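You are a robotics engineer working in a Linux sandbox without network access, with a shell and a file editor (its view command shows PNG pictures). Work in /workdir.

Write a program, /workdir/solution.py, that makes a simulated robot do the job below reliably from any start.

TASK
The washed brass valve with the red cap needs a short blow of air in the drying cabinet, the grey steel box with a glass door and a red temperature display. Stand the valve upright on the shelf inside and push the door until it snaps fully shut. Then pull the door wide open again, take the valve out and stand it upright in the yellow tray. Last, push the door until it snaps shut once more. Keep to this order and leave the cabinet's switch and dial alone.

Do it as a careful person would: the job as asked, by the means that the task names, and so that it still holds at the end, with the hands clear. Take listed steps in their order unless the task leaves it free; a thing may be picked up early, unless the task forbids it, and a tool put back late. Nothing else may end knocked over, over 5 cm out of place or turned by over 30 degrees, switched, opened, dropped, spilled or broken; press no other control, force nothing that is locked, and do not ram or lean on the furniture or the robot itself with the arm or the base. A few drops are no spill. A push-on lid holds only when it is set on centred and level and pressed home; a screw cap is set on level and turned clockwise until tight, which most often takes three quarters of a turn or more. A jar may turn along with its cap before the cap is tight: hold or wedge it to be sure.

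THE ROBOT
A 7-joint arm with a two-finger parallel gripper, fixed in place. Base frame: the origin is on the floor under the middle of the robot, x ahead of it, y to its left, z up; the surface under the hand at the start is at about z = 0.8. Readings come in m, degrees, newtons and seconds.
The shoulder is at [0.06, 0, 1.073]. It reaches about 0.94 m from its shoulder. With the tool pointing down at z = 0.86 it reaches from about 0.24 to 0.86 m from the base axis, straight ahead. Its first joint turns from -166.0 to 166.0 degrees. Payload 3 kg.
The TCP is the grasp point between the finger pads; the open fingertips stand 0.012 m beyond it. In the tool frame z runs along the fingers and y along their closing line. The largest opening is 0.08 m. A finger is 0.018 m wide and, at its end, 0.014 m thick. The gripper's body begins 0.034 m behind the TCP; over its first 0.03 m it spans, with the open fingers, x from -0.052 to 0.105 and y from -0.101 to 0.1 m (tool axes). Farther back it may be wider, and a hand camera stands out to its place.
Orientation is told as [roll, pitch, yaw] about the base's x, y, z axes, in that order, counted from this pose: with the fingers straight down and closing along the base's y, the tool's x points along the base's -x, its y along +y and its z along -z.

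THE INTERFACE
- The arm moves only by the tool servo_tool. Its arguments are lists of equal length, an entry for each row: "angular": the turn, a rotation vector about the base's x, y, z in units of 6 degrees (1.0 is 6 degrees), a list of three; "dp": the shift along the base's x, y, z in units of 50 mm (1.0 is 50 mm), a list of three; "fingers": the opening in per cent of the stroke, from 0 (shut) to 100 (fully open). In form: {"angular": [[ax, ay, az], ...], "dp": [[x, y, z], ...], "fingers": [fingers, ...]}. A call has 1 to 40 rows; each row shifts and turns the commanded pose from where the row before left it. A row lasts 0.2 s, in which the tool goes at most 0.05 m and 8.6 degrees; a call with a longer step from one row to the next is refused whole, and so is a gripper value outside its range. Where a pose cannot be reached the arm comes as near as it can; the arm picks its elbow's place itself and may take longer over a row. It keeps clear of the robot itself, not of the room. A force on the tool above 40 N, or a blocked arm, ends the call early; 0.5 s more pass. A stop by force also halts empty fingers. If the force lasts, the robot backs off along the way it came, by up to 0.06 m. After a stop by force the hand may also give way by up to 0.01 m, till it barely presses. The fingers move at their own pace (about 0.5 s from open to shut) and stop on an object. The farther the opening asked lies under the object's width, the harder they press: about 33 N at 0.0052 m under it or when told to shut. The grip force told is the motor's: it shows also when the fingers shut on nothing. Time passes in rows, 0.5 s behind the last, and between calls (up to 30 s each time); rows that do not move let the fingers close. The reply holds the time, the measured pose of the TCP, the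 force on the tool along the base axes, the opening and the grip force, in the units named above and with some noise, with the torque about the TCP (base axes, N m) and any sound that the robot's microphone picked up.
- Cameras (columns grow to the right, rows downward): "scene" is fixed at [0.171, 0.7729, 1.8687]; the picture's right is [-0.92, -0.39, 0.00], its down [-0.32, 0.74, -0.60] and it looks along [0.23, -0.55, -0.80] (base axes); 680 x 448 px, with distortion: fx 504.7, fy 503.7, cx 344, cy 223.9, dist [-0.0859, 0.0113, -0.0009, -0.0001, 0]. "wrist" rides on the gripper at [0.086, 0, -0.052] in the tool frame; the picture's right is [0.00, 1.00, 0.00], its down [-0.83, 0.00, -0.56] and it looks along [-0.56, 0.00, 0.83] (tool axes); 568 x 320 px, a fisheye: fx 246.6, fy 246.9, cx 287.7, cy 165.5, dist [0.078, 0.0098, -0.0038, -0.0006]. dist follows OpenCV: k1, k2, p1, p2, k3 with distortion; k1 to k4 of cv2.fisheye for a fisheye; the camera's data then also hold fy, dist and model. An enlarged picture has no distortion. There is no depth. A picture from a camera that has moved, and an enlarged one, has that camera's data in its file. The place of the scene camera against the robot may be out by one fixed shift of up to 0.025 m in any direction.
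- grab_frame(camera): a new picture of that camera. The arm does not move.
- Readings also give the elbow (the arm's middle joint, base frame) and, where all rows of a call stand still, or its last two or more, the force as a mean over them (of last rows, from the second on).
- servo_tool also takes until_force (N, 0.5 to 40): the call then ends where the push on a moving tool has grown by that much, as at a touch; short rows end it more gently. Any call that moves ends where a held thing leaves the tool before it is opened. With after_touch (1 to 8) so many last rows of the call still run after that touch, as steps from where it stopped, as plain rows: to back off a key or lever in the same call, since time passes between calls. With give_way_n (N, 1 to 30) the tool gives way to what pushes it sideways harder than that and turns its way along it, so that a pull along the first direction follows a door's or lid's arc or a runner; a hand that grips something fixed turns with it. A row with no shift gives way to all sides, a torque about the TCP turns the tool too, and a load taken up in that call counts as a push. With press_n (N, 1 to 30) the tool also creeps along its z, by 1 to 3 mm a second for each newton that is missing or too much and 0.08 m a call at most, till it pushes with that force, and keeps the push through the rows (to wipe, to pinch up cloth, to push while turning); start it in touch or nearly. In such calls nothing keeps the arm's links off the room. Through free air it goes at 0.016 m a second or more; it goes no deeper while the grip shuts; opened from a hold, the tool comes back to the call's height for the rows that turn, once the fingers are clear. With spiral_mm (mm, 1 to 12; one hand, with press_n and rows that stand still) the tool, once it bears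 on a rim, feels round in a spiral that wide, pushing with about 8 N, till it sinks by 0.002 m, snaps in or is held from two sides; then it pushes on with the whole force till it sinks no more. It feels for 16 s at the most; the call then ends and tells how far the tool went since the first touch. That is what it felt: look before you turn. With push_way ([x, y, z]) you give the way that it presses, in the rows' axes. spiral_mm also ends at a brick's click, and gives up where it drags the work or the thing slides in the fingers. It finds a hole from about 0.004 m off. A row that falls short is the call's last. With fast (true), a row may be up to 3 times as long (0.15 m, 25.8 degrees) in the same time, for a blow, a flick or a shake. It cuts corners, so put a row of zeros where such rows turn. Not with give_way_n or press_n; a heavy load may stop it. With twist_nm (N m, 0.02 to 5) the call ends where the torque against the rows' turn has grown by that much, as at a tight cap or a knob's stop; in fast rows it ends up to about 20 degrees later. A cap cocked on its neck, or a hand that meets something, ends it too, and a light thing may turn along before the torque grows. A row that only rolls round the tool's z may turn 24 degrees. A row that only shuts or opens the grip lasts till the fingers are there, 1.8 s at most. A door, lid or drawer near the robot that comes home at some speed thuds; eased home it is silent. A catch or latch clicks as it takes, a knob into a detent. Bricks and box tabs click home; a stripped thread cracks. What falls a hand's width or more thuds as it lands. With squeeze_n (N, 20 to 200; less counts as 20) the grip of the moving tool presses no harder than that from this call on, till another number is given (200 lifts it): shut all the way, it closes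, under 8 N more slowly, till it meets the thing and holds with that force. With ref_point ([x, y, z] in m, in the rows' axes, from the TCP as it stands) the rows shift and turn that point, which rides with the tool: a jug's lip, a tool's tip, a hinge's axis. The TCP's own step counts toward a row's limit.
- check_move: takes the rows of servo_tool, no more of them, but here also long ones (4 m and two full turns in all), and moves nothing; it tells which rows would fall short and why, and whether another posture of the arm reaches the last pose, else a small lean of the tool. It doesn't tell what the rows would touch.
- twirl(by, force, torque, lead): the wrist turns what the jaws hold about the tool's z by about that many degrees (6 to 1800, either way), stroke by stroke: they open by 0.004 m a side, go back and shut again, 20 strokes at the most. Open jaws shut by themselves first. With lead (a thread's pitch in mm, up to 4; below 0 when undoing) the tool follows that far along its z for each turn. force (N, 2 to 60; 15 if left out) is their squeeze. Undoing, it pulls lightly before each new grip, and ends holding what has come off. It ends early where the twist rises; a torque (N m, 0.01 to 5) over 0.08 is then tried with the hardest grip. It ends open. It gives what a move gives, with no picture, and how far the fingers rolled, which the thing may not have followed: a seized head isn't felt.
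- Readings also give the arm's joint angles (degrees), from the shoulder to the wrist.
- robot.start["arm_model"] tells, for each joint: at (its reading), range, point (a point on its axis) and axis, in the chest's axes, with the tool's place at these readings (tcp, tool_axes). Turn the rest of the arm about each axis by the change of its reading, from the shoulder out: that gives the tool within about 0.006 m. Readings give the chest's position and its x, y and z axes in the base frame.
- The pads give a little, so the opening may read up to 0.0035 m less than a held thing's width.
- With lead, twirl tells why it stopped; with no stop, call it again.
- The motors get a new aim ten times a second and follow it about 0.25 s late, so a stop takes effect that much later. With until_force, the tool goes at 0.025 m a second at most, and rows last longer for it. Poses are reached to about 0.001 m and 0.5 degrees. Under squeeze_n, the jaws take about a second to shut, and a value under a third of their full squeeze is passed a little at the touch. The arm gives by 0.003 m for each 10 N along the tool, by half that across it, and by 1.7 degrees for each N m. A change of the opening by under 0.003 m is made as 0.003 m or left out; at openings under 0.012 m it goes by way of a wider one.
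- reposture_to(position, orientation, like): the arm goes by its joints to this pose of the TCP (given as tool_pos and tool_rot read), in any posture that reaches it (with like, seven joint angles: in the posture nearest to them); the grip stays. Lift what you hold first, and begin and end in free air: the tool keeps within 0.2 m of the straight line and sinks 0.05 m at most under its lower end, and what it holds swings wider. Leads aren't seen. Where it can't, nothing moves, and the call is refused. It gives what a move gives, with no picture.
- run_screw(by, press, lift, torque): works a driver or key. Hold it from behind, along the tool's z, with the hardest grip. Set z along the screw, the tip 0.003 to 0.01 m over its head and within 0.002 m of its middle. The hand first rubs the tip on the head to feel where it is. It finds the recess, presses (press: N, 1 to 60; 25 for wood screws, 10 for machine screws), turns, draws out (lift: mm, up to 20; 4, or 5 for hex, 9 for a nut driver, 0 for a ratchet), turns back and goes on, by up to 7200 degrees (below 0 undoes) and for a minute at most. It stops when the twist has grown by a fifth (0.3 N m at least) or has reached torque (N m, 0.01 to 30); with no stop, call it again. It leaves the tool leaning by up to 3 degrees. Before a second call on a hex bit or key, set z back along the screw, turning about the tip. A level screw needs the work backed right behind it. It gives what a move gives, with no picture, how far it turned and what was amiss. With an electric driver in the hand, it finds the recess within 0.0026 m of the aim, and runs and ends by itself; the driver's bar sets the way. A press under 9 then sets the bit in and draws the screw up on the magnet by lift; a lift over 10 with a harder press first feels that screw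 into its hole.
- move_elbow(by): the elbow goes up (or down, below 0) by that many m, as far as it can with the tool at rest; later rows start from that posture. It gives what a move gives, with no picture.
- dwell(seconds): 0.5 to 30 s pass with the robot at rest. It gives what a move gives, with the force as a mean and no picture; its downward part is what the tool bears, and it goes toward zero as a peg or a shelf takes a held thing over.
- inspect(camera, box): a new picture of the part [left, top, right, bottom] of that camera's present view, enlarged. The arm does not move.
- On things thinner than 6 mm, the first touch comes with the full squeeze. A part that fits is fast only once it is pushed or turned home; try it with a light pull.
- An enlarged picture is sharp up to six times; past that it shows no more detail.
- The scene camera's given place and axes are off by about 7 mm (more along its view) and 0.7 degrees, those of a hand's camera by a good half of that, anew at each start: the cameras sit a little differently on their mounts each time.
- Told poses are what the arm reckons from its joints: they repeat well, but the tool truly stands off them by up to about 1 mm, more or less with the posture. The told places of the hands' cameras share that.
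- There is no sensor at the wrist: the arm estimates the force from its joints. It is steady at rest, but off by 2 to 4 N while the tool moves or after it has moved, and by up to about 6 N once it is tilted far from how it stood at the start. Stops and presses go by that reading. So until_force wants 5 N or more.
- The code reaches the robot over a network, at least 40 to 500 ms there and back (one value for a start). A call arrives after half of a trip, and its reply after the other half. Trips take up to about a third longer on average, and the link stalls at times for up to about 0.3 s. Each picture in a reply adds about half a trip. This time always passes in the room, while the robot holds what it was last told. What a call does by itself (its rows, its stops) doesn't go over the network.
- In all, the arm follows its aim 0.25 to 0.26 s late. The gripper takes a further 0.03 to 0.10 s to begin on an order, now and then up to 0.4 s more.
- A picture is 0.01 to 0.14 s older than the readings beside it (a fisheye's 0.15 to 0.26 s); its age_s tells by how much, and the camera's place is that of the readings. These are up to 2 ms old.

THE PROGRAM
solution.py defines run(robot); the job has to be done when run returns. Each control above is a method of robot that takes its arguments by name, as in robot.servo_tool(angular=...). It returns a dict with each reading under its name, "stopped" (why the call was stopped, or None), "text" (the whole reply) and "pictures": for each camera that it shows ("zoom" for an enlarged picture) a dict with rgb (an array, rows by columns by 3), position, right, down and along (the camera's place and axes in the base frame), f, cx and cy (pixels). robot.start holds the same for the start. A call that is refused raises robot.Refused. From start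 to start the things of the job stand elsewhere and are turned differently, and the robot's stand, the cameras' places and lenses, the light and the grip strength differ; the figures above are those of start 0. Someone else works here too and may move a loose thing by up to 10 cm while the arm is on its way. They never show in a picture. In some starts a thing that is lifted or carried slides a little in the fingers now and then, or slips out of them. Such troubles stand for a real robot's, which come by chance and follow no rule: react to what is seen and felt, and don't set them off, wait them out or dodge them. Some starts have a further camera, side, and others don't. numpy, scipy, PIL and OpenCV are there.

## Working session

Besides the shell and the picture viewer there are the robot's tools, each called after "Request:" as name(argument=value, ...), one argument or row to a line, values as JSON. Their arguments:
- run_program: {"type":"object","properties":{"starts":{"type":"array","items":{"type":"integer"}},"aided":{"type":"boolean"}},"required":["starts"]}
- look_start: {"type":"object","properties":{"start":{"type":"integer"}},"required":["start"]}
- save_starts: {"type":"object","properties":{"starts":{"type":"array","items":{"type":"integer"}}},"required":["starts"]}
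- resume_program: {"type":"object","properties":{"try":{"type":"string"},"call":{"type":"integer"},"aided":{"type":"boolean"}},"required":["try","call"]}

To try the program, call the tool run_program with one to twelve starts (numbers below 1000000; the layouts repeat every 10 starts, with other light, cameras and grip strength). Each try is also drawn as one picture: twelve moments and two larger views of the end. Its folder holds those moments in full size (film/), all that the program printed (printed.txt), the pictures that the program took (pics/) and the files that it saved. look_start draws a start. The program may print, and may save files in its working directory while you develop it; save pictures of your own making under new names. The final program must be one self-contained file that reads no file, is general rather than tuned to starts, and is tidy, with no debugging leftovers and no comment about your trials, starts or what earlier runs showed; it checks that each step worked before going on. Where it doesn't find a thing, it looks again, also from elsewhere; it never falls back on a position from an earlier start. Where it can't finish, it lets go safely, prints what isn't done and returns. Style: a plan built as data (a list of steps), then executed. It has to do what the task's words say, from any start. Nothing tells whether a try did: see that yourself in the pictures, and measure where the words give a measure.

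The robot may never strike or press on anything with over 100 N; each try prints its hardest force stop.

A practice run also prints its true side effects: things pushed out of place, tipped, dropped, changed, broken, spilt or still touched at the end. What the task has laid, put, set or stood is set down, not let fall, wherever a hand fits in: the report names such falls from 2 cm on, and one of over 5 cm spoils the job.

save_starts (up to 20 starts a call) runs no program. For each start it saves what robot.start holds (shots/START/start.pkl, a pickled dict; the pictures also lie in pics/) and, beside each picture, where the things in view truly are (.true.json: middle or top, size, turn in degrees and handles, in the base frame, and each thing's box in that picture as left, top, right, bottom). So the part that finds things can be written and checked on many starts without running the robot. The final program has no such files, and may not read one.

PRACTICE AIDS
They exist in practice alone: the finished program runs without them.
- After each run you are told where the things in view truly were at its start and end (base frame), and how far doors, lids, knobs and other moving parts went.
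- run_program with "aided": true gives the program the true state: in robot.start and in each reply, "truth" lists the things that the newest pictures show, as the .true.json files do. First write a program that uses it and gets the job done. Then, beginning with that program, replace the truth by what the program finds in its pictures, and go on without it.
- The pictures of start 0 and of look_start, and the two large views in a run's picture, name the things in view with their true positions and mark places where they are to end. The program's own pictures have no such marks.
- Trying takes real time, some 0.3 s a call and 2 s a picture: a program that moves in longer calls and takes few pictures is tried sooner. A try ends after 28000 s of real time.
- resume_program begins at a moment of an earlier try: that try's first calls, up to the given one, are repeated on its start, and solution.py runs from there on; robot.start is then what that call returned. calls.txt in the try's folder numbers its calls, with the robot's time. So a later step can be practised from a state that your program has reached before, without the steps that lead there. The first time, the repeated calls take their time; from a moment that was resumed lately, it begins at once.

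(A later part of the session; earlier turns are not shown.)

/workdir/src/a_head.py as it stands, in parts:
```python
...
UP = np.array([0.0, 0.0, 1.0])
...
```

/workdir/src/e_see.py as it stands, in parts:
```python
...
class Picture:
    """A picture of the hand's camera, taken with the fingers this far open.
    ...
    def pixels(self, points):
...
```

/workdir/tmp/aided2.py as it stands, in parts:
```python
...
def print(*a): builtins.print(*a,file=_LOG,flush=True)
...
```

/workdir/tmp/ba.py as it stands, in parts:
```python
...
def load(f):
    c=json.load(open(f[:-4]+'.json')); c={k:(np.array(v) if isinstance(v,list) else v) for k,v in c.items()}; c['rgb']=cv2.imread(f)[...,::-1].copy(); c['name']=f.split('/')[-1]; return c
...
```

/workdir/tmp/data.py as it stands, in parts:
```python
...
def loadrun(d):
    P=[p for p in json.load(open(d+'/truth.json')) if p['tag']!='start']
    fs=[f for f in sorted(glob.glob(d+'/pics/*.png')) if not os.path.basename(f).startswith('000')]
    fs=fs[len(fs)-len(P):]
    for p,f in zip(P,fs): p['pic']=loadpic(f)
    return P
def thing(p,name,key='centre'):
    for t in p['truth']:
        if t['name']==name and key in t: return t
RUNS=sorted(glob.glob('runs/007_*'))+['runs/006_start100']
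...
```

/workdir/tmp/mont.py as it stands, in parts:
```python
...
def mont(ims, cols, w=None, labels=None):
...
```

```bash
cd /workdir && cat src/e_see.py; cat tmp/aided2.py; cat tmp/data.py; ls runs
```

```text
# ---------------------------------------------------------------- pictures

class Picture:
    """A picture of the hand's camera, taken with the fingers this far open.

    The mount is how far the camera sits off its told pose: a shift and a turn in its own axes.
    """

    def __init__(self, data, opening, mount):
        self.focal = np.array([data["f"], data.get("fy", data["f"])])
        self.centre = np.array([data["cx"], data["cy"]])
        self.fisheye = np.array(data["dist"]) if data.get("model") == "fisheye" else None
        self.told_position = np.array(data["position"])
        told = np.array([data["right"], data["down"], data["along"]]).T
        self.told_axes = Rotation.from_matrix(told).as_matrix()
        self.opening = opening
        self.remount(mount)
        rgb = cv2.GaussianBlur(data["rgb"].astype(np.float32) / 255, (0, 0), 0.7)
        self.size = np.array(rgb.shape[1::-1])
        self.grey = rgb.mean(2)
        self.redness = rgb[..., 0] - rgb[..., 1:].max(2)
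        self.hue, self.saturation, self.value = cv2.split(cv2.cvtColor(rgb, cv2.COLOR_RGB2HSV))

    def remount(self, mount):
        self.mount = mount
        self.position = self.told_position + self.told_axes @ mount[:3]
        self.axes = self.told_axes @ Rotation.from_rotvec(mount[3:]).as_matrix()

    def colour(self, hue, spread, saturation):
        """Which pixels have about this hue and at least this saturation."""
        near = np.abs(wrap(self.hue - hue)) < spread
        return (near & (self.saturation > saturation) & (self.value > 0.06)).astype(np.float32)

    def stretch(self, angle):
        return 1 + sum(k * angle ** (2 * n + 2) for n, k in enumerate(self.fisheye))

    def pixels(self, points):
        local = (points - self.position) @ self.axes
        if self.fisheye is None:
            scale = 1 / np.maximum(local[..., 2], 1e-6)
        else:
            aside = np.hypot(local[..., 0], local[..., 1]) + 1e-9
            angle = np.minimum(np.arctan2(aside, local[..., 2]), 1.5)
            scale = angle * self.stretch(angle) / aside
        return local[..., :2] * scale[..., None] * self.focal + self.centre

    def rays(self, pixels):
        flat = (np.asarray(pixels, float) - self.centre) / self.focal
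        if self.fisheye is not None:
            angle = radius = np.linalg.norm(flat, axis=-1, keepdims=True) + 1e-9
            for _ in range(8):
                angle = radius / self.stretch(angle)
            flat = flat * np.tan(angle) / radius
        return unit(np.concatenate([flat, np.ones_like(flat[..., :1])], -1)) @ self.axes.T

    def at_height(self, pixels, z):
        rays = self.rays(pixels)
        return self.position + rays * (z - self.position[2]) / np.minimum(rays[..., 2:], -0.05)

    def shows(self, points):
        """Which points lie inside the picture and are not hidden by the hand."""
        pixels = self.pixels(points)
        rays = unit(points - self.position) @ self.axes
        shown = (pixels > 1).all(-1) & (pixels < self.size - 2).all(-1) & (rays[..., 2] > 0.45)
        x, y, z = np.moveaxis(rays @ CAMERA_AXES.T, -1, 0)
        for face in (0.011, -0.011):
            far = (face - CAMERA_PLACE[0]) / np.minimum(x, -1e-3)
            out, ahead = np.abs(far * y) - self.opening / 2, CAMERA_PLACE[2] + far * z
            finger = (ahead < 0.018) & (out > -0.005) & (out < 0.028 - 0.45 * ahead)
            shown &= ~finger & (ahead > -0.026)
        return shown

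    def sample(self, layer, points):
        """A layer's values where the points appear; NaN for those that do not show."""
        pixels = self.pixels(points)
        values = map_coordinates(layer, [pixels[..., 1], pixels[..., 0]], order=1)
        return np.where(self.shows(points), values, np.nan)

    def blobs(self, mask, least=6):
        """The pixels of each connected part of a mask, largest first."""
        count, labels, stats, _ = cv2.connectedComponentsWithStats(mask.astype(np.uint8))
        large = [k for k in np.argsort(-stats[:, 4]) if k and stats[k, 4] >= least]
        return [np.argwhere(labels == k)[:, ::-1] for k in large[:25]]


def mean_of_seen(values, axis=-1):
    seen = np.isfinite(values)
    return np.where(seen, values, 0).sum(axis) / np.maximum(seen.sum(axis), 1)


def peak_near(scores, k):
    """Where between its neighbours the peak at this index lies, in steps."""
    if not 0 < k < len(scores) - 1:
        return 0.0
    a, b, c = scores[k - 1:k + 2]
    return 0.5 * (a - c) / min(a - 2 * b + c, -1e-9)


# ---------------------------------------------------------------- seeing the cabinet

# Patches on the cabinet's front, each painted over those before it: x, y0, y1, z0, z1, shade.
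FRONT_PATCHES = np.array([
    (FRONT_X, -0.492, 0.0, 0.004, 0.36, 0.8),           # steel body
    (FRONT_X, -0.335, -0.025, 0.026, 0.335, 0.4),       # opening
    (0.0155, -0.483, -0.370, 0.010, 0.351, 0.2),        # control panel
    (0.0145, -0.470, -0.383, 0.291, 0.328, 0.1),        # display
    (0.015, -0.440, -0.413, 0.2315, 0.2405, 1.0),       # labels
    (0.015, -0.469, -0.442, 0.2185, 0.2275, 1.0),
    (0.015, -0.469, -0.442, 0.1925, 0.2015, 1.0),
    (0.015, -0.454, -0.398, 0.168, 0.180, 1.0),
    (0.015, -0.440, -0.413, 0.1215, 0.1305, 1.0),
    (0.015, -0.4735, -0.4465, 0.0955, 0.105, 1.0),
    (0.015, -0.454, -0.398, 0.058, 0.070, 1.0),
])
SWITCH = np.array([0.002, -0.426, 0.1])
DIGITS = np.array([(0.015, y, z) for y in np.linspace(-0.458, -0.402, 10)
                   for z in np.linspace(0.3, 0.318, 4)])
PANEL_MIDDLE = np.array([0.0155, -0.426, 0.18])


def front_shade(points):
    shade = np.zeros(len(points))
    _, y, z = points.T
    for _, y0, y1, z0, z1, value in FRONT_PATCHES:
        shade[(y > y0) & (y < y1) & (z > z0) & (z < z1)] = value
    return shade


def spot_cabinet(picture):
    """Roughly where the cabinet stands, by its green switch under the red display, or None."""
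    front = np.array([(FRONT_X, y, z) for y in np.arange(-0.488, 0, 0.006)
                      for z in np.arange(0.015, 0.36, 0.02)])
    shade = front_shade(front)
    brightness = np.log(picture.grey + 0.02)
    red = cv2.dilate(picture.colour(0, 20, 0.4), np.ones((3, 3)))
    best, found = 0.45, None
    for blob in picture.blobs(picture.colour(140, 20, 0.55)):
        switch = picture.at_height(blob.mean(0), BENCH_Z + SWITCH[2])
        sight = switch - picture.position
        across = np.sqrt(len(blob)) / picture.focal[0] * np.linalg.norm(sight)
        if not 0.015 < across < 0.05 or np.linalg.norm(switch[:2]) > 1.2:
            continue
        for turn, nearer in product(np.arange(-80.0, 81, 2), (-0.015, 0.0, 0.015)):
            yaw = heading_of(sight) + turn
            cabinet = Cabinet(switch - nearer * unit(sight) - about_z(yaw) @ SWITCH, yaw)
            if mean_of_seen(picture.sample(red, cabinet.to_base(DIGITS))) < 0.5:
                continue
            values = picture.sample(brightness, cabinet.to_base(front))
            seen = np.isfinite(values)
            if seen.mean() > 0.6:
                score = np.corrcoef(values[seen], shade[seen])[0, 1]
                if score > best:
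                    best, found = score, cabinet
    return found


def front_edges():
    """Short pieces of the patches' edges: middle, half of the length, way to the light side."""
    pieces = []
    for x, y0, y1, z0, z1, _ in FRONT_PATCHES[1:]:
        corners = np.array([(x, y0, z0), (x, y1, z0), (x, y1, z1), (x, y0, z1), (x, y0, z0)])
        for a, b in zip(corners, corners[1:]):
            count = int(np.ceil(np.linalg.norm(b - a) / 0.03))
            normal = np.cross([1, 0, 0], unit(b - a))
            for middle in np.linspace(a, b, 2 * count + 1)[1::2]:
                dark, light = front_shade(middle + np.outer([-1e-3, 1e-3], normal))
                pieces.append((middle, 0.35 * (b - a) / count, np.sign(light - dark) * normal))
    return np.array(pieces).transpose(1, 0, 2)


def find_edges(picture, cabinet, reach):
    """The edge pieces that show within this reach, and the ray to each in the camera's axes."""
    middles, halves, normals = front_edges()
    offsets = np.linspace(-reach - 0.002, reach + 0.002, 41)
    points = (middles[:, None, None] + offsets[:, None, None] * normals[:, None, None]
              + np.linspace(-1, 1, 7)[:, None] * halves[:, None, None])
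    profiles = picture.sample(picture.grey, cabinet.to_base(points)).mean(2)
    pieces, places = [], []
    for piece, profile in enumerate(profiles):
        if np.isfinite(profile).all():
            slope = np.gradient(gaussian_filter1d(profile, 1.5))
            k = np.argmax(slope)
            rise = profile[k:k + 6].max() / (profile[max(k - 5, 0):k + 1].min() + 0.01)
            if 1 < k < len(offsets) - 2 and rise > 1.15:
                offset = offsets[k] + peak_near(slope, k) * (offsets[1] - offsets[0])
                pieces.append(piece)
                places.append(middles[piece] + offset * normals[piece])
    rays = unit(cabinet.to_base(np.reshape(places, (-1, 3))) - picture.position) @ picture.axes
    return middles[pieces], unit(halves[pieces]), rays


def fit_cabinet(pictures, cabinet):
    """The cabinet's exact place and the camera's mount, from the edges in several views."""
    def misses(state, edges):
        guess = Cabinet(state[:3], np.degrees(state[3]))
        parts = []
        for picture, (middles, ways, rays) in zip(pictures, edges):
            picture.remount(state[4:])
            planes = np.cross(guess.to_base(middles) - picture.position, ways @ about_z(guess.yaw).T)
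            parts.append((unit(planes) * (rays @ picture.axes.T)).sum(1))
        return np.concatenate(parts)

    def residuals(state, edges, scatter):
        scaled = misses(state, edges) / scatter
        tempered = np.sign(scaled) * np.sqrt(np.log1p(scaled ** 2))
        return np.r_[tempered, state[4:] / np.repeat([0.002, 0.004], 3), (state[2] - BENCH_Z) / 0.001]

    state = np.r_[cabinet.origin, np.radians(cabinet.yaw), np.zeros(6)]
    for reach in (0.02, 0.012, 0.008, 0.005, 0.003, 0.003):
        edges = [find_edges(picture, cabinet, reach) for picture in pictures]
        state = least_squares(residuals, state, x_scale=0.01, args=(edges, 0.5 * reach)).x
        cabinet = Cabinet(state[:3], np.degrees(state[3]))
    matched = (np.abs(misses(state, edges)) < 0.002).sum()
    return (cabinet, state[4:]) if matched > 25 * len(pictures) else (None, None)


# The outline of the door and of its window: pairs of (along, outward, up) points.
DOOR_LINES = np.array([
    [(0.08, out, z), (0.32, out, z)] for out in (0.0, -0.016) for z in (0.007, 0.04, 0.325, 0.355)
] + [[(along, out, 0.06), (along, out, 0.31)] for out in (0.0, -0.016) for along in (0.325, 0.359)])


def measure_door(picture, cabinet):
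    """The angle at which the door's outline fits the picture best, or None."""
    angles = np.arange(-2.0, 113, 0.5)
    lines = np.linspace(DOOR_LINES[:, 0], DOOR_LINES[:, 1], 33, axis=1)
    points = np.array([cabinet.on_door(lines, angle) for angle in angles])
    brightness = np.log(cv2.GaussianBlur(picture.grey, (0, 0), 0.8) + 0.02)
    down, right = (picture.sample(slope, points) for slope in np.gradient(brightness))
    ways = unit(np.gradient(picture.pixels(points), axis=2))
    across = (down * ways[..., 0] - right * ways[..., 1]).reshape(len(angles), -1, 11)
    along = (down * ways[..., 1] + right * ways[..., 0]).reshape(len(angles), -1, 11)
    crisp = np.maximum(np.abs(mean_of_seen(across)) - 2 * mean_of_seen(np.abs(along)), 0)
    scores = gaussian_filter1d(np.tanh(crisp / 0.08).sum(1), 1.5) / crisp.shape[1]
    return angles, scores


import time, json, builtins
_LOG=open('log.txt','w')
def print(*a): builtins.print(*a,file=_LOG,flush=True)
np.set_printoptions(precision=4,suppress=True,linewidth=170)
def log(r):
    extra=[l for l in r['text'].split('\n') if l.split(':')[0] not in ('t','tool_pos','tool_rot','ft_force','ft_torque','grip_width','grasp_force','joint angles','elbow','chest position','chest axes','mean force',"joints allow a turn about the tool's z of")]
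    v=[(t['centre'],t['tilt']) for t in r.get('truth',[]) if t['name']=='relief valve']
    print('  t',r['t'],r['tool_pos'],r['tool_rot'],'F',r['ft_force'],'w',r['grip_width'],r['grasp_force'],r['joint angles'],v,extra or '')
_note=Hand.note
def note(s,r): log(r); return _note(s,r)
Hand.note=note
def run(robot):
    h=Hand(robot); arm=h.arm; T={}; PIC=[]; POSTS=[np.empty((0,4))]
    def keep(r,tag):
        for t in r['truth']:
            if t['name']!='stripped parts tray' or 'top' in t: T[t['name']]=t
        PIC.append(dict(tag=tag,t=h.reading['t'],truth=r['truth'],tool_pos=h.reading['tool_pos'],tool_rot=h.reading['tool_rot'],width=h.width))
        json.dump(PIC,open('truth.json','w'))
    def see(tag):
        r=robot.grab_frame(camera='wrist'); keep(r,tag)
        v=[t for t in r['truth'] if t['name'] in('relief valve','dryer door','stripped parts tray')]
        print('   truth',tag,[(t.get('centre',t.get('top')),t.get('tilt'),t.get('now'),t.get('yaw')) for t in v]); return r['pictures']['wrist']
    def zoom(tag,pic,P,half):
        X=(P-pic['position'])@np.c_[pic['right'],pic['down'],pic['along']]; r=np.hypot(*X[:2]); t=np.arctan2(r,X[2])
        u,v=X[:2]/r*t*(1+0.078*t*t)*pic['f']+[pic['cx'],pic['cy']]
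        keep(robot.inspect(camera='wrist',box=[int(max(0,u-half)),int(max(0,v-half)),int(min(568,u+half)),int(min(320,v+half))]),tag)
    def start(routes,room):
        t=time.time(); rs=rank_routes(arm,room,routes)
        rs=sorted(rs,key=lambda r:r.cost+np.abs(r.posture-h.joints).sum()/1500)
        r=rs[0]; p=joint_path(arm,room,h.joints,r.posture,h.opening); print('route',len(rs),r.cost,r.gap,r.joint_room,r.posture,len(p),time.time()-t)
        h.take_posture(p); return r
    def go(r,*names,length=0.025):
        pts=[p for n in names for p in r[n]]
        q=np.radians([h.joints]); path=[h.where(pts[0])]+pts
        for a,b in zip(path,path[1:]):
            for p in np.linspace(a,b,20): q,_=arm.follow(q,p[None,:3],tool_axes(p[None]),2)
        print(names); h.go(pts,length); print('   joints-pred',(h.joints-np.degrees(q[0])).round(1),'pos err',h.position-pts[-1][:3])
    keep(robot.start,'start')
    h.shift((TRAVEL_Z-h.position[2])*UP)
    for b in (0,):
        start([Route({'view':[waypoint(arm.shoulder*[1,1,0]+0.36*level(b)+TRAVEL_Z*UP,b,80,0,OPEN,0)]})],Room()); see('survey')
    d=T['dryer door']; pv=np.array(d['pivot']); yaw=np.round((heading_of(np.array(d['centre'])-pv)-172.2)/45)*45
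    c=Cabinet(np.array([*pv[:2],0.8]),wrap(yaw),100.)
    def foot(): return np.array(T['relief valve']['centre'])-0.045*UP
    def view(tag,eye,target,roll,room):
        start(view_routes(eye,target,roll,h.opening,c.door),room); return see(tag)
    panel=c.to_base([0.0155,-0.426,0.19])
    for tag,eye,tg,roll in (('top',(-0.3,-0.72,0.55),(0,-0.43,0.15),180),('right',(-0.33,-0.6,0.55),(0,-0.42,0.12),0),('left',(-0.36,-0.16,0.55),(0,-0.25,0.12),0)):
        pic=view(tag,c.to_base(eye),c.to_base(tg),roll,Room()); zoom(tag+'_zoom',pic,panel,85)
    def overview(tag): view(tag,c.to_base((-0.36,-0.16,0.55)),c.to_base((0,-0.2,0.1)),0,Room(c))
    def carry(targets):
        f=foot(); room=Room(c,np.array([[*f[:2],0.02,f[2]+0.116]]),POSTS[0])
        h.fingers(OPEN)
        r=start(carry_routes(arm,c,f,targets),room); see('view')
        if np.linalg.norm(foot()-f)>0.01: print('MOVED'); return carry(targets)
        go(r,'ready'); see('ready')
        if np.linalg.norm(foot()-f)>0.01: print('MOVED2'); go(r,'view'); return carry(targets)
        go(r,'grip',length=0.012); h.fingers(SHUT); see('held')
        go(r,'lift',length=0.01); go(r,'clear'); see('clear'); go(r,'near'); see('near'); go(r,'over'); see('over')
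        print(h.drive([changed(r['down'][0],0.005*UP)],0.005)); print(h.drive([changed(r['down'][0],-0.008*UP)],0.001,until_force=7), r['down'][0][:3])
        h.fingers(OPEN); go(r,'back'); see('placed')
    def swing(goal):
        h.fingers(SHUT)
        r=start(edge_routes(arm,c,goal),Room(c))
        go(r,'ready')
        if goal>0:
            go(r,'sweep',length=0.015)
        else:
            last=r['sweep'][-1]; out=c.to_base([-1,0,0])-c.origin
            print(h.drive(r['sweep'][:-1]+[changed(last,0.02*out)],0.015))
            for k in range(20):
                h.shift(-out*0.002,0.001); print('   x',c.from_base(h.position),'F',h.force@out)
                if h.force@out>30: break
        c.door=goal; go(r,'off'); overview('door%d'%goal)
    carry([(c.to_base(SHELF_SPOT),0)])
    swing(0)
    h.fingers(0.045); r=start(handle_routes(c,AJAR),Room(c)); see('handle'); go(r,'grip',length=0.012); h.fingers(SHUT)
    for p in r['pull'][:2]: h.drive([p],0.002)
    print(h.drive(r['pull'][2:],0.01)); h.fingers(0.035); go(r,'off'); c.door=AJAR; overview('ajar')
    swing(WIDE_OPEN)
    tr=T['stripped parts tray']; top=np.array(tr['top']); b=heading_of(top-arm.shoulder)
    view('tray',top-0.22*level(b)+0.42*UP,top,0,Room(c))
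    view('tray2',top+0.0*level(b)-0.2*level(b+90)*np.sign(-b)+0.42*UP,top,180,Room(c))
    tr=T['stripped parts tray']; top=np.array(tr['top'])
    parts=np.array([t['centre'] for p in PIC[-2:] for t in p['truth'] if np.linalg.norm(np.array(t.get('centre',[9,9,9]))-top)<0.25 and t['centre'][2]<0.86 and t['name'] not in('relief valve','stripped parts tray')])
    sp=[top+a*level(tr['yaw'])+b*level(tr['yaw']+90) for a in np.arange(-0.16,0.17,0.02) for b in (-0.045,0,0.045)]
    ps=np.array([[*(np.array(t['centre'][:2])+k*(t['size'][0]-t['size'][1])/2*level(t['yaw'])[:2]),t['size'][1]/2,t['foot_top_z'][1]] for p in PIC[-2:] for t in p['truth'] if t['name'].split()[0] in('used','valve','shaft') for k in(-1,0,1)])
    POSTS[0]=np.unique(ps.round(3),axis=0); fr=[(np.linalg.norm(ps[:,:2]-s[:2],axis=1)-ps[:,2]).min() for s in sp]
    sp=[(sp[k],0.5*np.exp(-(fr[k]-0.03)/0.015)) for k in np.argsort(fr)[::-1][:14] if fr[k]>0.03]; print(sp)
    carry(sp)
    swing(0)
import json,glob,cv2,numpy as np,os
PIV={0:((.455,.582),45),1:((.794,-.031),-45),2:((.384,.653),45),3:((.865,-.101),-45),4:((.829,.005),-45),5:((.583,.44),0),6:((.455,.582),45),7:((.384,.653),45),8:((.384,.653),45),9:((.583,.44),0)}
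def loadpic(f):
    c=json.load(open(f[:-4]+'.json')); c={k:(np.array(v) if isinstance(v,list) else v) for k,v in c.items()}; c['rgb']=cv2.imread(f)[...,::-1].copy(); c['file']=f; return c
def loadrun(d):
    P=[p for p in json.load(open(d+'/truth.json')) if p['tag']!='start']
    fs=[f for f in sorted(glob.glob(d+'/pics/*.png')) if not os.path.basename(f).startswith('000')]
    fs=fs[len(fs)-len(P):]
    for p,f in zip(P,fs): p['pic']=loadpic(f)
    return P
def thing(p,name,key='centre'):
    for t in p['truth']:
        if t['name']==name and key in t: return t
RUNS=sorted(glob.glob('runs/007_*'))+['runs/006_start100']
def layout(d): return int(d[-1])
002_start3
003_start5
004_start3
006_start100
007_start101
007_start102
007_start103
007_start104
007_start105
007_start106
007_start107
007_start108
007_start109
007_start110
```

```bash
cd /workdir && cat tmp/mont.py tmp/v1.py; ls runs/007_start104 runs/007_start104/pics | head -70; python -c "
import sys; sys.path.insert(0,'tmp')
from data import *
P=loadrun('runs/007_start104')
for i,p in enumerate(P): print(i,p['tag'],p['pic']['file'][-16:],p['tool_pos'],p['tool_rot'],p['width'])
"
```

```text
import cv2, numpy as np, sys
def mont(ims, cols, w=None, labels=None):
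    H=max(i.shape[0] for i in ims); W=max(i.shape[1] for i in ims)
    rows=(len(ims)+cols-1)//cols
    out=np.zeros((rows*H,cols*W,3),np.uint8)
    for k,i in enumerate(ims):
        r,c=divmod(k,cols)
        out[r*H:r*H+i.shape[0],c*W:c*W+i.shape[1]]=i
        if labels: cv2.putText(out,str(labels[k]),(c*W+5,r*H+20),0,0.6,(0,255,255),2)
    if w: out=cv2.resize(out,(w,int(out.shape[0]*w/out.shape[1])),interpolation=cv2.INTER_AREA)
    return out
if __name__=='__main__':
    cv2.imwrite(sys.argv[1],mont([cv2.imread(f) for f in sys.argv[3:]],int(sys.argv[2]),labels=[f[-28:] for f in sys.argv[3:]]))
import sys,time,pickle; sys.path.insert(0,'tmp')
from data import *
for f in('a_head','e_see'): exec(open(f'src/{f}.py').read())
np.set_printoptions(precision=1,suppress=True,linewidth=170)
M={}; plot=np.full((1100,1200,3),255,np.uint8)
for n,d in enumerate(RUNS):
    o,yaw=PIV[layout(d)]; T=Cabinet(np.array([*o,.8]),yaw); P=loadrun(d)
    err=lambda c:None if c is None else np.r_[T.from_base(c.origin)*1000,wrap(c.yaw-yaw),T.from_base(c.to_base(SWITCH))[:2]*1000-SWITCH[:2]*1000]
    G={p['tag']:Picture(p['pic'],p['width'],np.zeros(6)) for p in P[:7]}
    t=time.time(); cs=[spot_cabinet(G[k]) for k in('survey','top','right','left')]; print(d[-3:],*[err(c) for c in cs],'%.1f'%(time.time()-t))
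    c=[c for c in cs if c is not None][0]; t=time.time()
    c,m=fit_cabinet([G[k] for k in G if k!='survey'],c); print('     fit',err(c),None if m is None else m*1000,'%.1f'%(time.time()-t)); M[d]=(c,m)
    out=[]
    for p in P:
        if p['tag'] in('left','door0','ajar','door100','top','right') and c:
            a,s=measure_door(Picture(p['pic'],p['width'],m),c); tr=thing(p,'dryer door'); k=s.argmax()
            out.append('%s %s: %.1f %.2f/%.2f'%(p['tag'],tr and tr['now'],a[k],s[k],s[np.abs(a-a[k])>8].max()))
    print('     ',' | '.join(out))
pickle.dump({d:(c.origin,c.yaw,m) for d,(c,m) in M.items()},open('tmp/fits.pkl','wb'))
runs/007_start104:
calls.txt
film
film.png
log.txt
pics
printed.txt
solution.py
truth.json

runs/007_start104/pics:
000_scene.json
000_scene.png
000_side.json
000_side.png
000_wrist.json
000_wrist.png
006_wrist.json
006_wrist.png
014_wrist.json
014_wrist.png
016_zoom.json
016_zoom.png
021_wrist.json
021_wrist.png
022_zoom.json
022_zoom.png
026_wrist.json
026_wrist.png
027_zoom.json
027_zoom.png
033_wrist.json
033_wrist.png
036_wrist.json
036_wrist.png
039_wrist.json
039_wrist.png
043_wrist.json
043_wrist.png
045_wrist.json
045_wrist.png
048_wrist.json
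048_wrist.png
054_wrist.json
054_wrist.png
084_wrist.json
084_wrist.png
089_wrist.json
089_wrist.png
102_wrist.json
102_wrist.png
112_wrist.json
112_wrist.png
117_wrist.json
117_wrist.png
120_wrist.json
120_wrist.png
129_wrist.json
129_wrist.png
131_wrist.json
131_wrist.png
134_wrist.json
134_wrist.png
138_wrist.json
138_wrist.png
140_wrist.json
140_wrist.png
143_wrist.json
143_wrist.png
148_wrist.json
0 survey cs/006_wrist.png [0.42, 0.0, 1.3299] [-0.2, -10.0, 0.2] 0.0799
1 top cs/014_wrist.png [0.1372, -0.292, 1.3237] [0.3, 76.0, 179.2] 0.0799
2 top_zoom ics/016_zoom.png [0.1372, -0.292, 1.3237] [0.3, 76.0, 179.2] 0.0799
3 right cs/021_wrist.png [0.2593, -0.2117, 1.3086] [-0.2, -6.9, -16.2] 0.0799
4 right_zoom ics/022_zoom.png [0.2593, -0.2117, 1.3086] [-0.2, -6.9, -16.2] 0.0799
5 left cs/026_wrist.png [0.5082, 0.0683, 1.3078] [-0.1, -6.5, -59.1] 0.0799
6 left_zoom ics/027_zoom.png [0.5082, 0.0683, 1.3078] [-0.1, -6.5, -59.1] 0.0799
7 view cs/033_wrist.png [0.564, 0.0459, 0.9671] [0.9, 74.9, 104.6] 0.0799
8 ready cs/036_wrist.png [0.5644, 0.0448, 0.8868] [-1.2, 75.3, 102.4] 0.0799
9 held cs/039_wrist.png [0.5773, -0.0118, 0.8715] [-0.9, 75.3, 102.7] 0.0289
10 clear cs/043_wrist.png [0.5773, -0.0125, 0.9655] [-0.8, 75.2, 102.7] 0.0289
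11 near cs/045_wrist.png [0.6636, -0.086, 0.9797] [-0.6, 75.3, 134.2] 0.0289
12 over cs/048_wrist.png [0.7713, -0.1935, 0.9796] [-0.8, 75.3, 134.0] 0.0289
13 placed cs/054_wrist.png [0.6635, -0.0847, 0.9732] [0.1, 74.9, 135.2] 0.0795
14 door0 cs/084_wrist.png [0.5177, 0.0761, 1.3052] [-0.1, -4.8, -51.2] 0.0
15 handle cs/089_wrist.png [0.5302, -0.1223, 0.9971] [2.2, 84.9, 113.1] 0.0448
16 ajar cs/102_wrist.png [0.5176, 0.0766, 1.3052] [0.2, -4.8, -51.5] 0.0348
17 door100 cs/112_wrist.png [0.5172, 0.0762, 1.3051] [0.2, -4.8, -51.7] 0.0
18 tray cs/117_wrist.png [0.1466, -0.2735, 1.1618] [0.2, 6.4, -72.4] 0.0
19 tray2 cs/120_wrist.png [0.001, -0.4672, 1.1232] [-0.6, 59.7, -162.9] 0.0
20 view cs/129_wrist.png [0.6642, -0.0851, 0.9734] [0.5, 75.2, 135.5] 0.0799
21 ready cs/131_wrist.png [0.7304, -0.1511, 0.9725] [0.2, 74.9, 135.1] 0.0799
22 held cs/134_wrist.png [0.7714, -0.1928, 0.9569] [0.4, 75.0, 135.3] 0.0289
23 clear cs/138_wrist.png [0.6627, -0.0845, 0.977] [0.1, 74.9, 135.0] 0.0289
24 near cs/140_wrist.png [0.2876, -0.2697, 0.9653] [-0.9, 74.5, 38.9] 0.0289
25 over cs/143_wrist.png [0.288, -0.27, 0.8959] [0.1, 74.8, 40.0] 0.0289
26 placed cs/148_wrist.png [0.332, -0.2327, 0.9714] [-1.0, 74.9, 39.0] 0.0799
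27 door0 cs/175_wrist.png [0.5175, 0.0766, 1.3053] [0.0, -4.6, -51.4] 0.0
```

```bash
cd /workdir && python -c "
import sys; sys.path.insert(0,'tmp')
from data import *; from mont import mont
P=loadrun('runs/007_start104')
ix=[1,3,5,7,8,9,10,12,13,14,15,18,19,24,25]
cv2.imwrite('tmp/m.png',mont([P[i]['pic']['rgb'][...,::-1] for i in ix],3,labels=[P[i]['tag'] for i in ix]))
"
```

```text
(no output)
```

View /workdir/tmp/m.png

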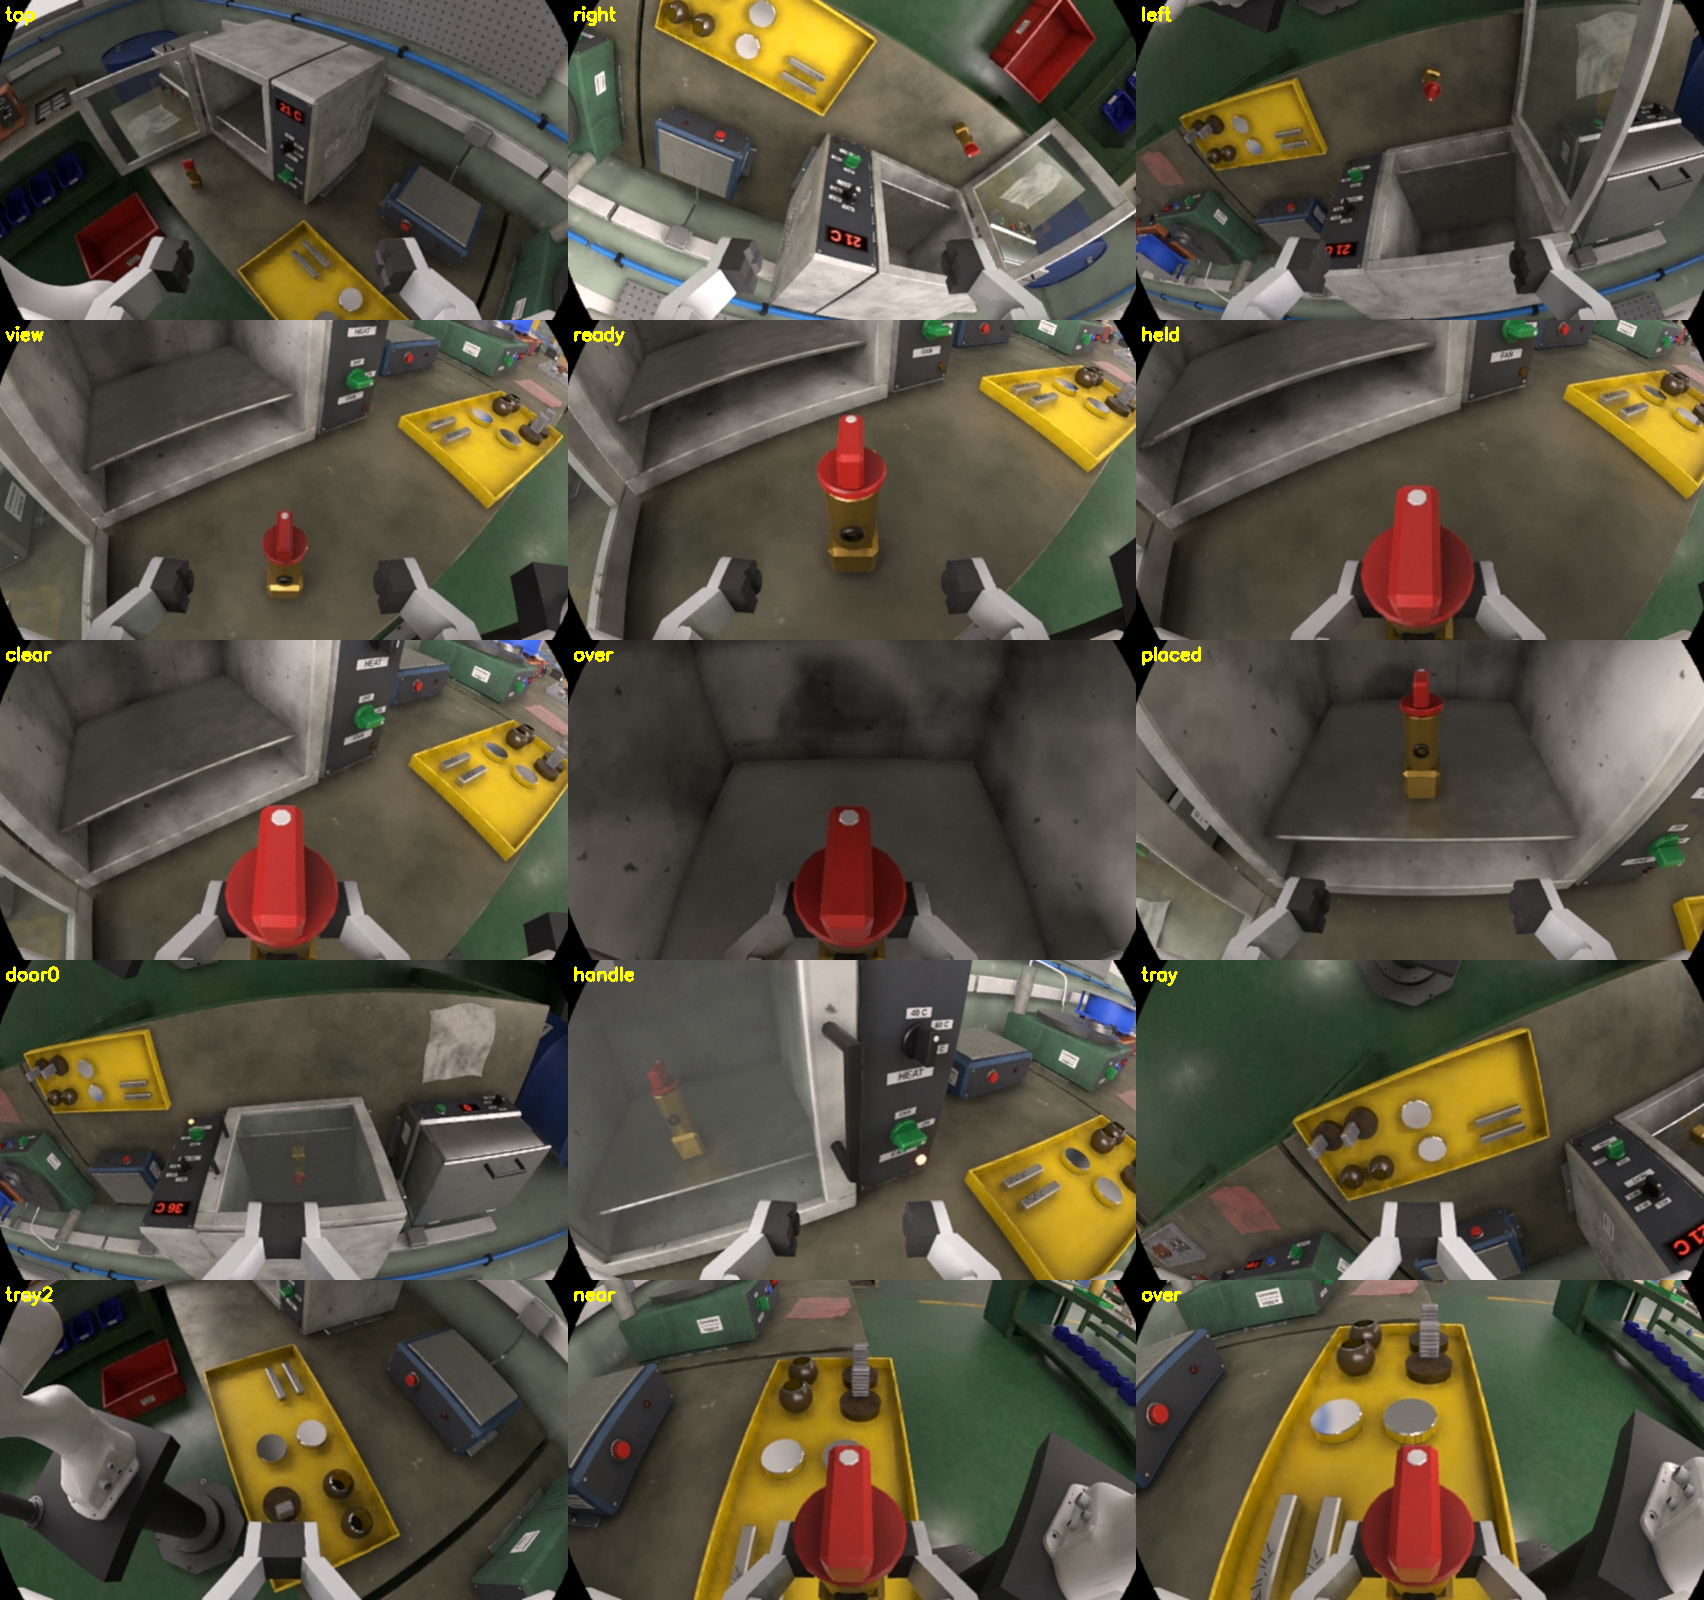

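```bash
cd /workdir && cat > tmp/crop.py <<'E'
import sys,pickle; sys.path.insert(0,'tmp')
from data import *; from mont import mont
for f in('a_head','e_see'): exec(open(f'src/{f}.py').read())
F=pickle.load(open('tmp/fits.pkl','rb'))
ims=[];lab=[]
for d in RUNS:
    P=loadrun(d)
    for p in P:
        t=thing(p,'relief valve')
        if t and p['tag'] in('placed','door0') and t['centre'][2]<0.87 or t and p['tag']=='left':
            g=Picture(p['pic'],p['width'],F[d][2]); c=np.array(t['centre'])+0.01*UP; u,v=g.pixels(c); r=0.085/np.linalg.norm(c-g.position)*250
            M=np.array([[110/r,0,110-110/r*u],[0,110/r,110-110/r*v]])
            ims.append(cv2.warpAffine(p['pic']['rgb'][...,::-1],M,(220,220),flags=cv2.INTER_CUBIC)); lab.append(d[-3:]+p['tag'])
cv2.imwrite('tmp/m.png',mont(ims,7,labels=lab))
E
python tmp/crop.py; grep -n "left the tool" -B2 -A1 runs/007_start1{01,03,05,09,10}/log.txt | cut -c1-420
```

```text
runs/007_start101/log.txt-54-   truth clear [([0.508, -0.114, 0.85], 54, None, -33.0), ([0.684, 0.115, 0.98], None, 100.0, None), ([0.289, -0.39, 0.804], None, None, -135.0), ([0.289, -0.39, 0.812], 0, None, -135.0)]
runs/007_start101/log.txt-55-('near',)
runs/007_start101/log.txt:56:  t 42.3 [0.5123, -0.0675, 0.9659] [-1.3, 75.1, 96.3] F [-0.7, -1.4, -0.6] w 0.0 25.1 [-16.5, 9.2, 32.5, 140.3, -78.1, 85.6, -30.6] [([0.488, -0.16, 0.817], 91)] ['stopped in row 1: the held thing left the tool; the commanded pose is now the measured one']
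--
runs/007_start103/log.txt-58-   truth clear [([0.523, -0.111, 0.939], 0, None, -80.0), ([0.755, 0.044, 0.98], None, 100.0, None), ([0.284, -0.461, 0.804], None, None, 48.0)]
runs/007_start103/log.txt-59-('near',)
runs/007_start103/log.txt:60:  t 49.1 [0.7002, -0.1924, 0.9802] [-1.3, 75.0, 134.0] F [2.3, -0.3, -0.5] w 0.0 25.6 [-18.8, 18.7, 7.7, 121.4, -130.9, 45.6, -31.8] [([0.736, -0.213, 0.845], 43)] ['heard: thud', 'stopped in row 8: the held thing left the tool; the commanded pose is now the measured one']
--
runs/007_start105/log.txt-206-   truth clear [([0.533, 0.262, 0.951], 0, None, -171.0), ([0.403, 0.468, 0.98], None, 101.0, None), ([0.495, -0.398, 0.804], None, None, -55.0)]
runs/007_start105/log.txt-207-('near',)
runs/007_start105/log.txt:208:  t 171.2 [0.5133, -0.058, 0.9734] [0.6, 62.7, 146.7] F [2.0, -0.5, 1.6] w 0.0 28.6 [29.0, -14.7, -31.7, 157.8, -126.7, 41.4, -37.2] [([0.435, -0.047, 0.817], 90)] ['stopped in row 14: the held thing left the tool; the commanded pose is now the measured one']
--
runs/007_start109/log.txt-206-   truth clear [([0.532, 0.259, 0.951], 0, None, -120.0), ([0.403, 0.469, 0.98], None, 101.2, None), ([0.494, -0.302, 0.804], None, None, -111.0)]
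runs/007_start109/log.txt-207-('near',)
runs/007_start109/log.txt:208:  t 174.8 [0.5155, 0.052, 0.9748] [0.4, 62.9, 158.1] F [1.1, 0.6, -0.3] w 0.0 29.0 [32.8, -13.1, -20.5, 157.2, -123.4, 40.8, -36.1] [([0.527, 0.018, 0.817], 90)] ['stopped in row 9: the held thing left the tool; the commanded pose is now the measured one']
--
runs/007_start110/log.txt-206-   joints-pred [-0.4 -0.3  0.4 -0.2 -0.3 -0.4 -0.1] pos err [ 0.0013 -0.0003  0.0008]
runs/007_start110/log.txt-207-('clear',)
runs/007_start110/log.txt:208:  t 172.2 [0.6495, 0.5193, 0.9792] [0.2, 63.1, -122.9] F [-0.9, -1.2, 0.5] w 0.0 23.4 [82.2, 48.0, -50.5, 94.5, 129.9, 34.3, 72.6] [([0.713, 0.54, 0.903], 90)] ['stopped in row 1: the held thing left the tool; the commanded pose is now the measured one']
```

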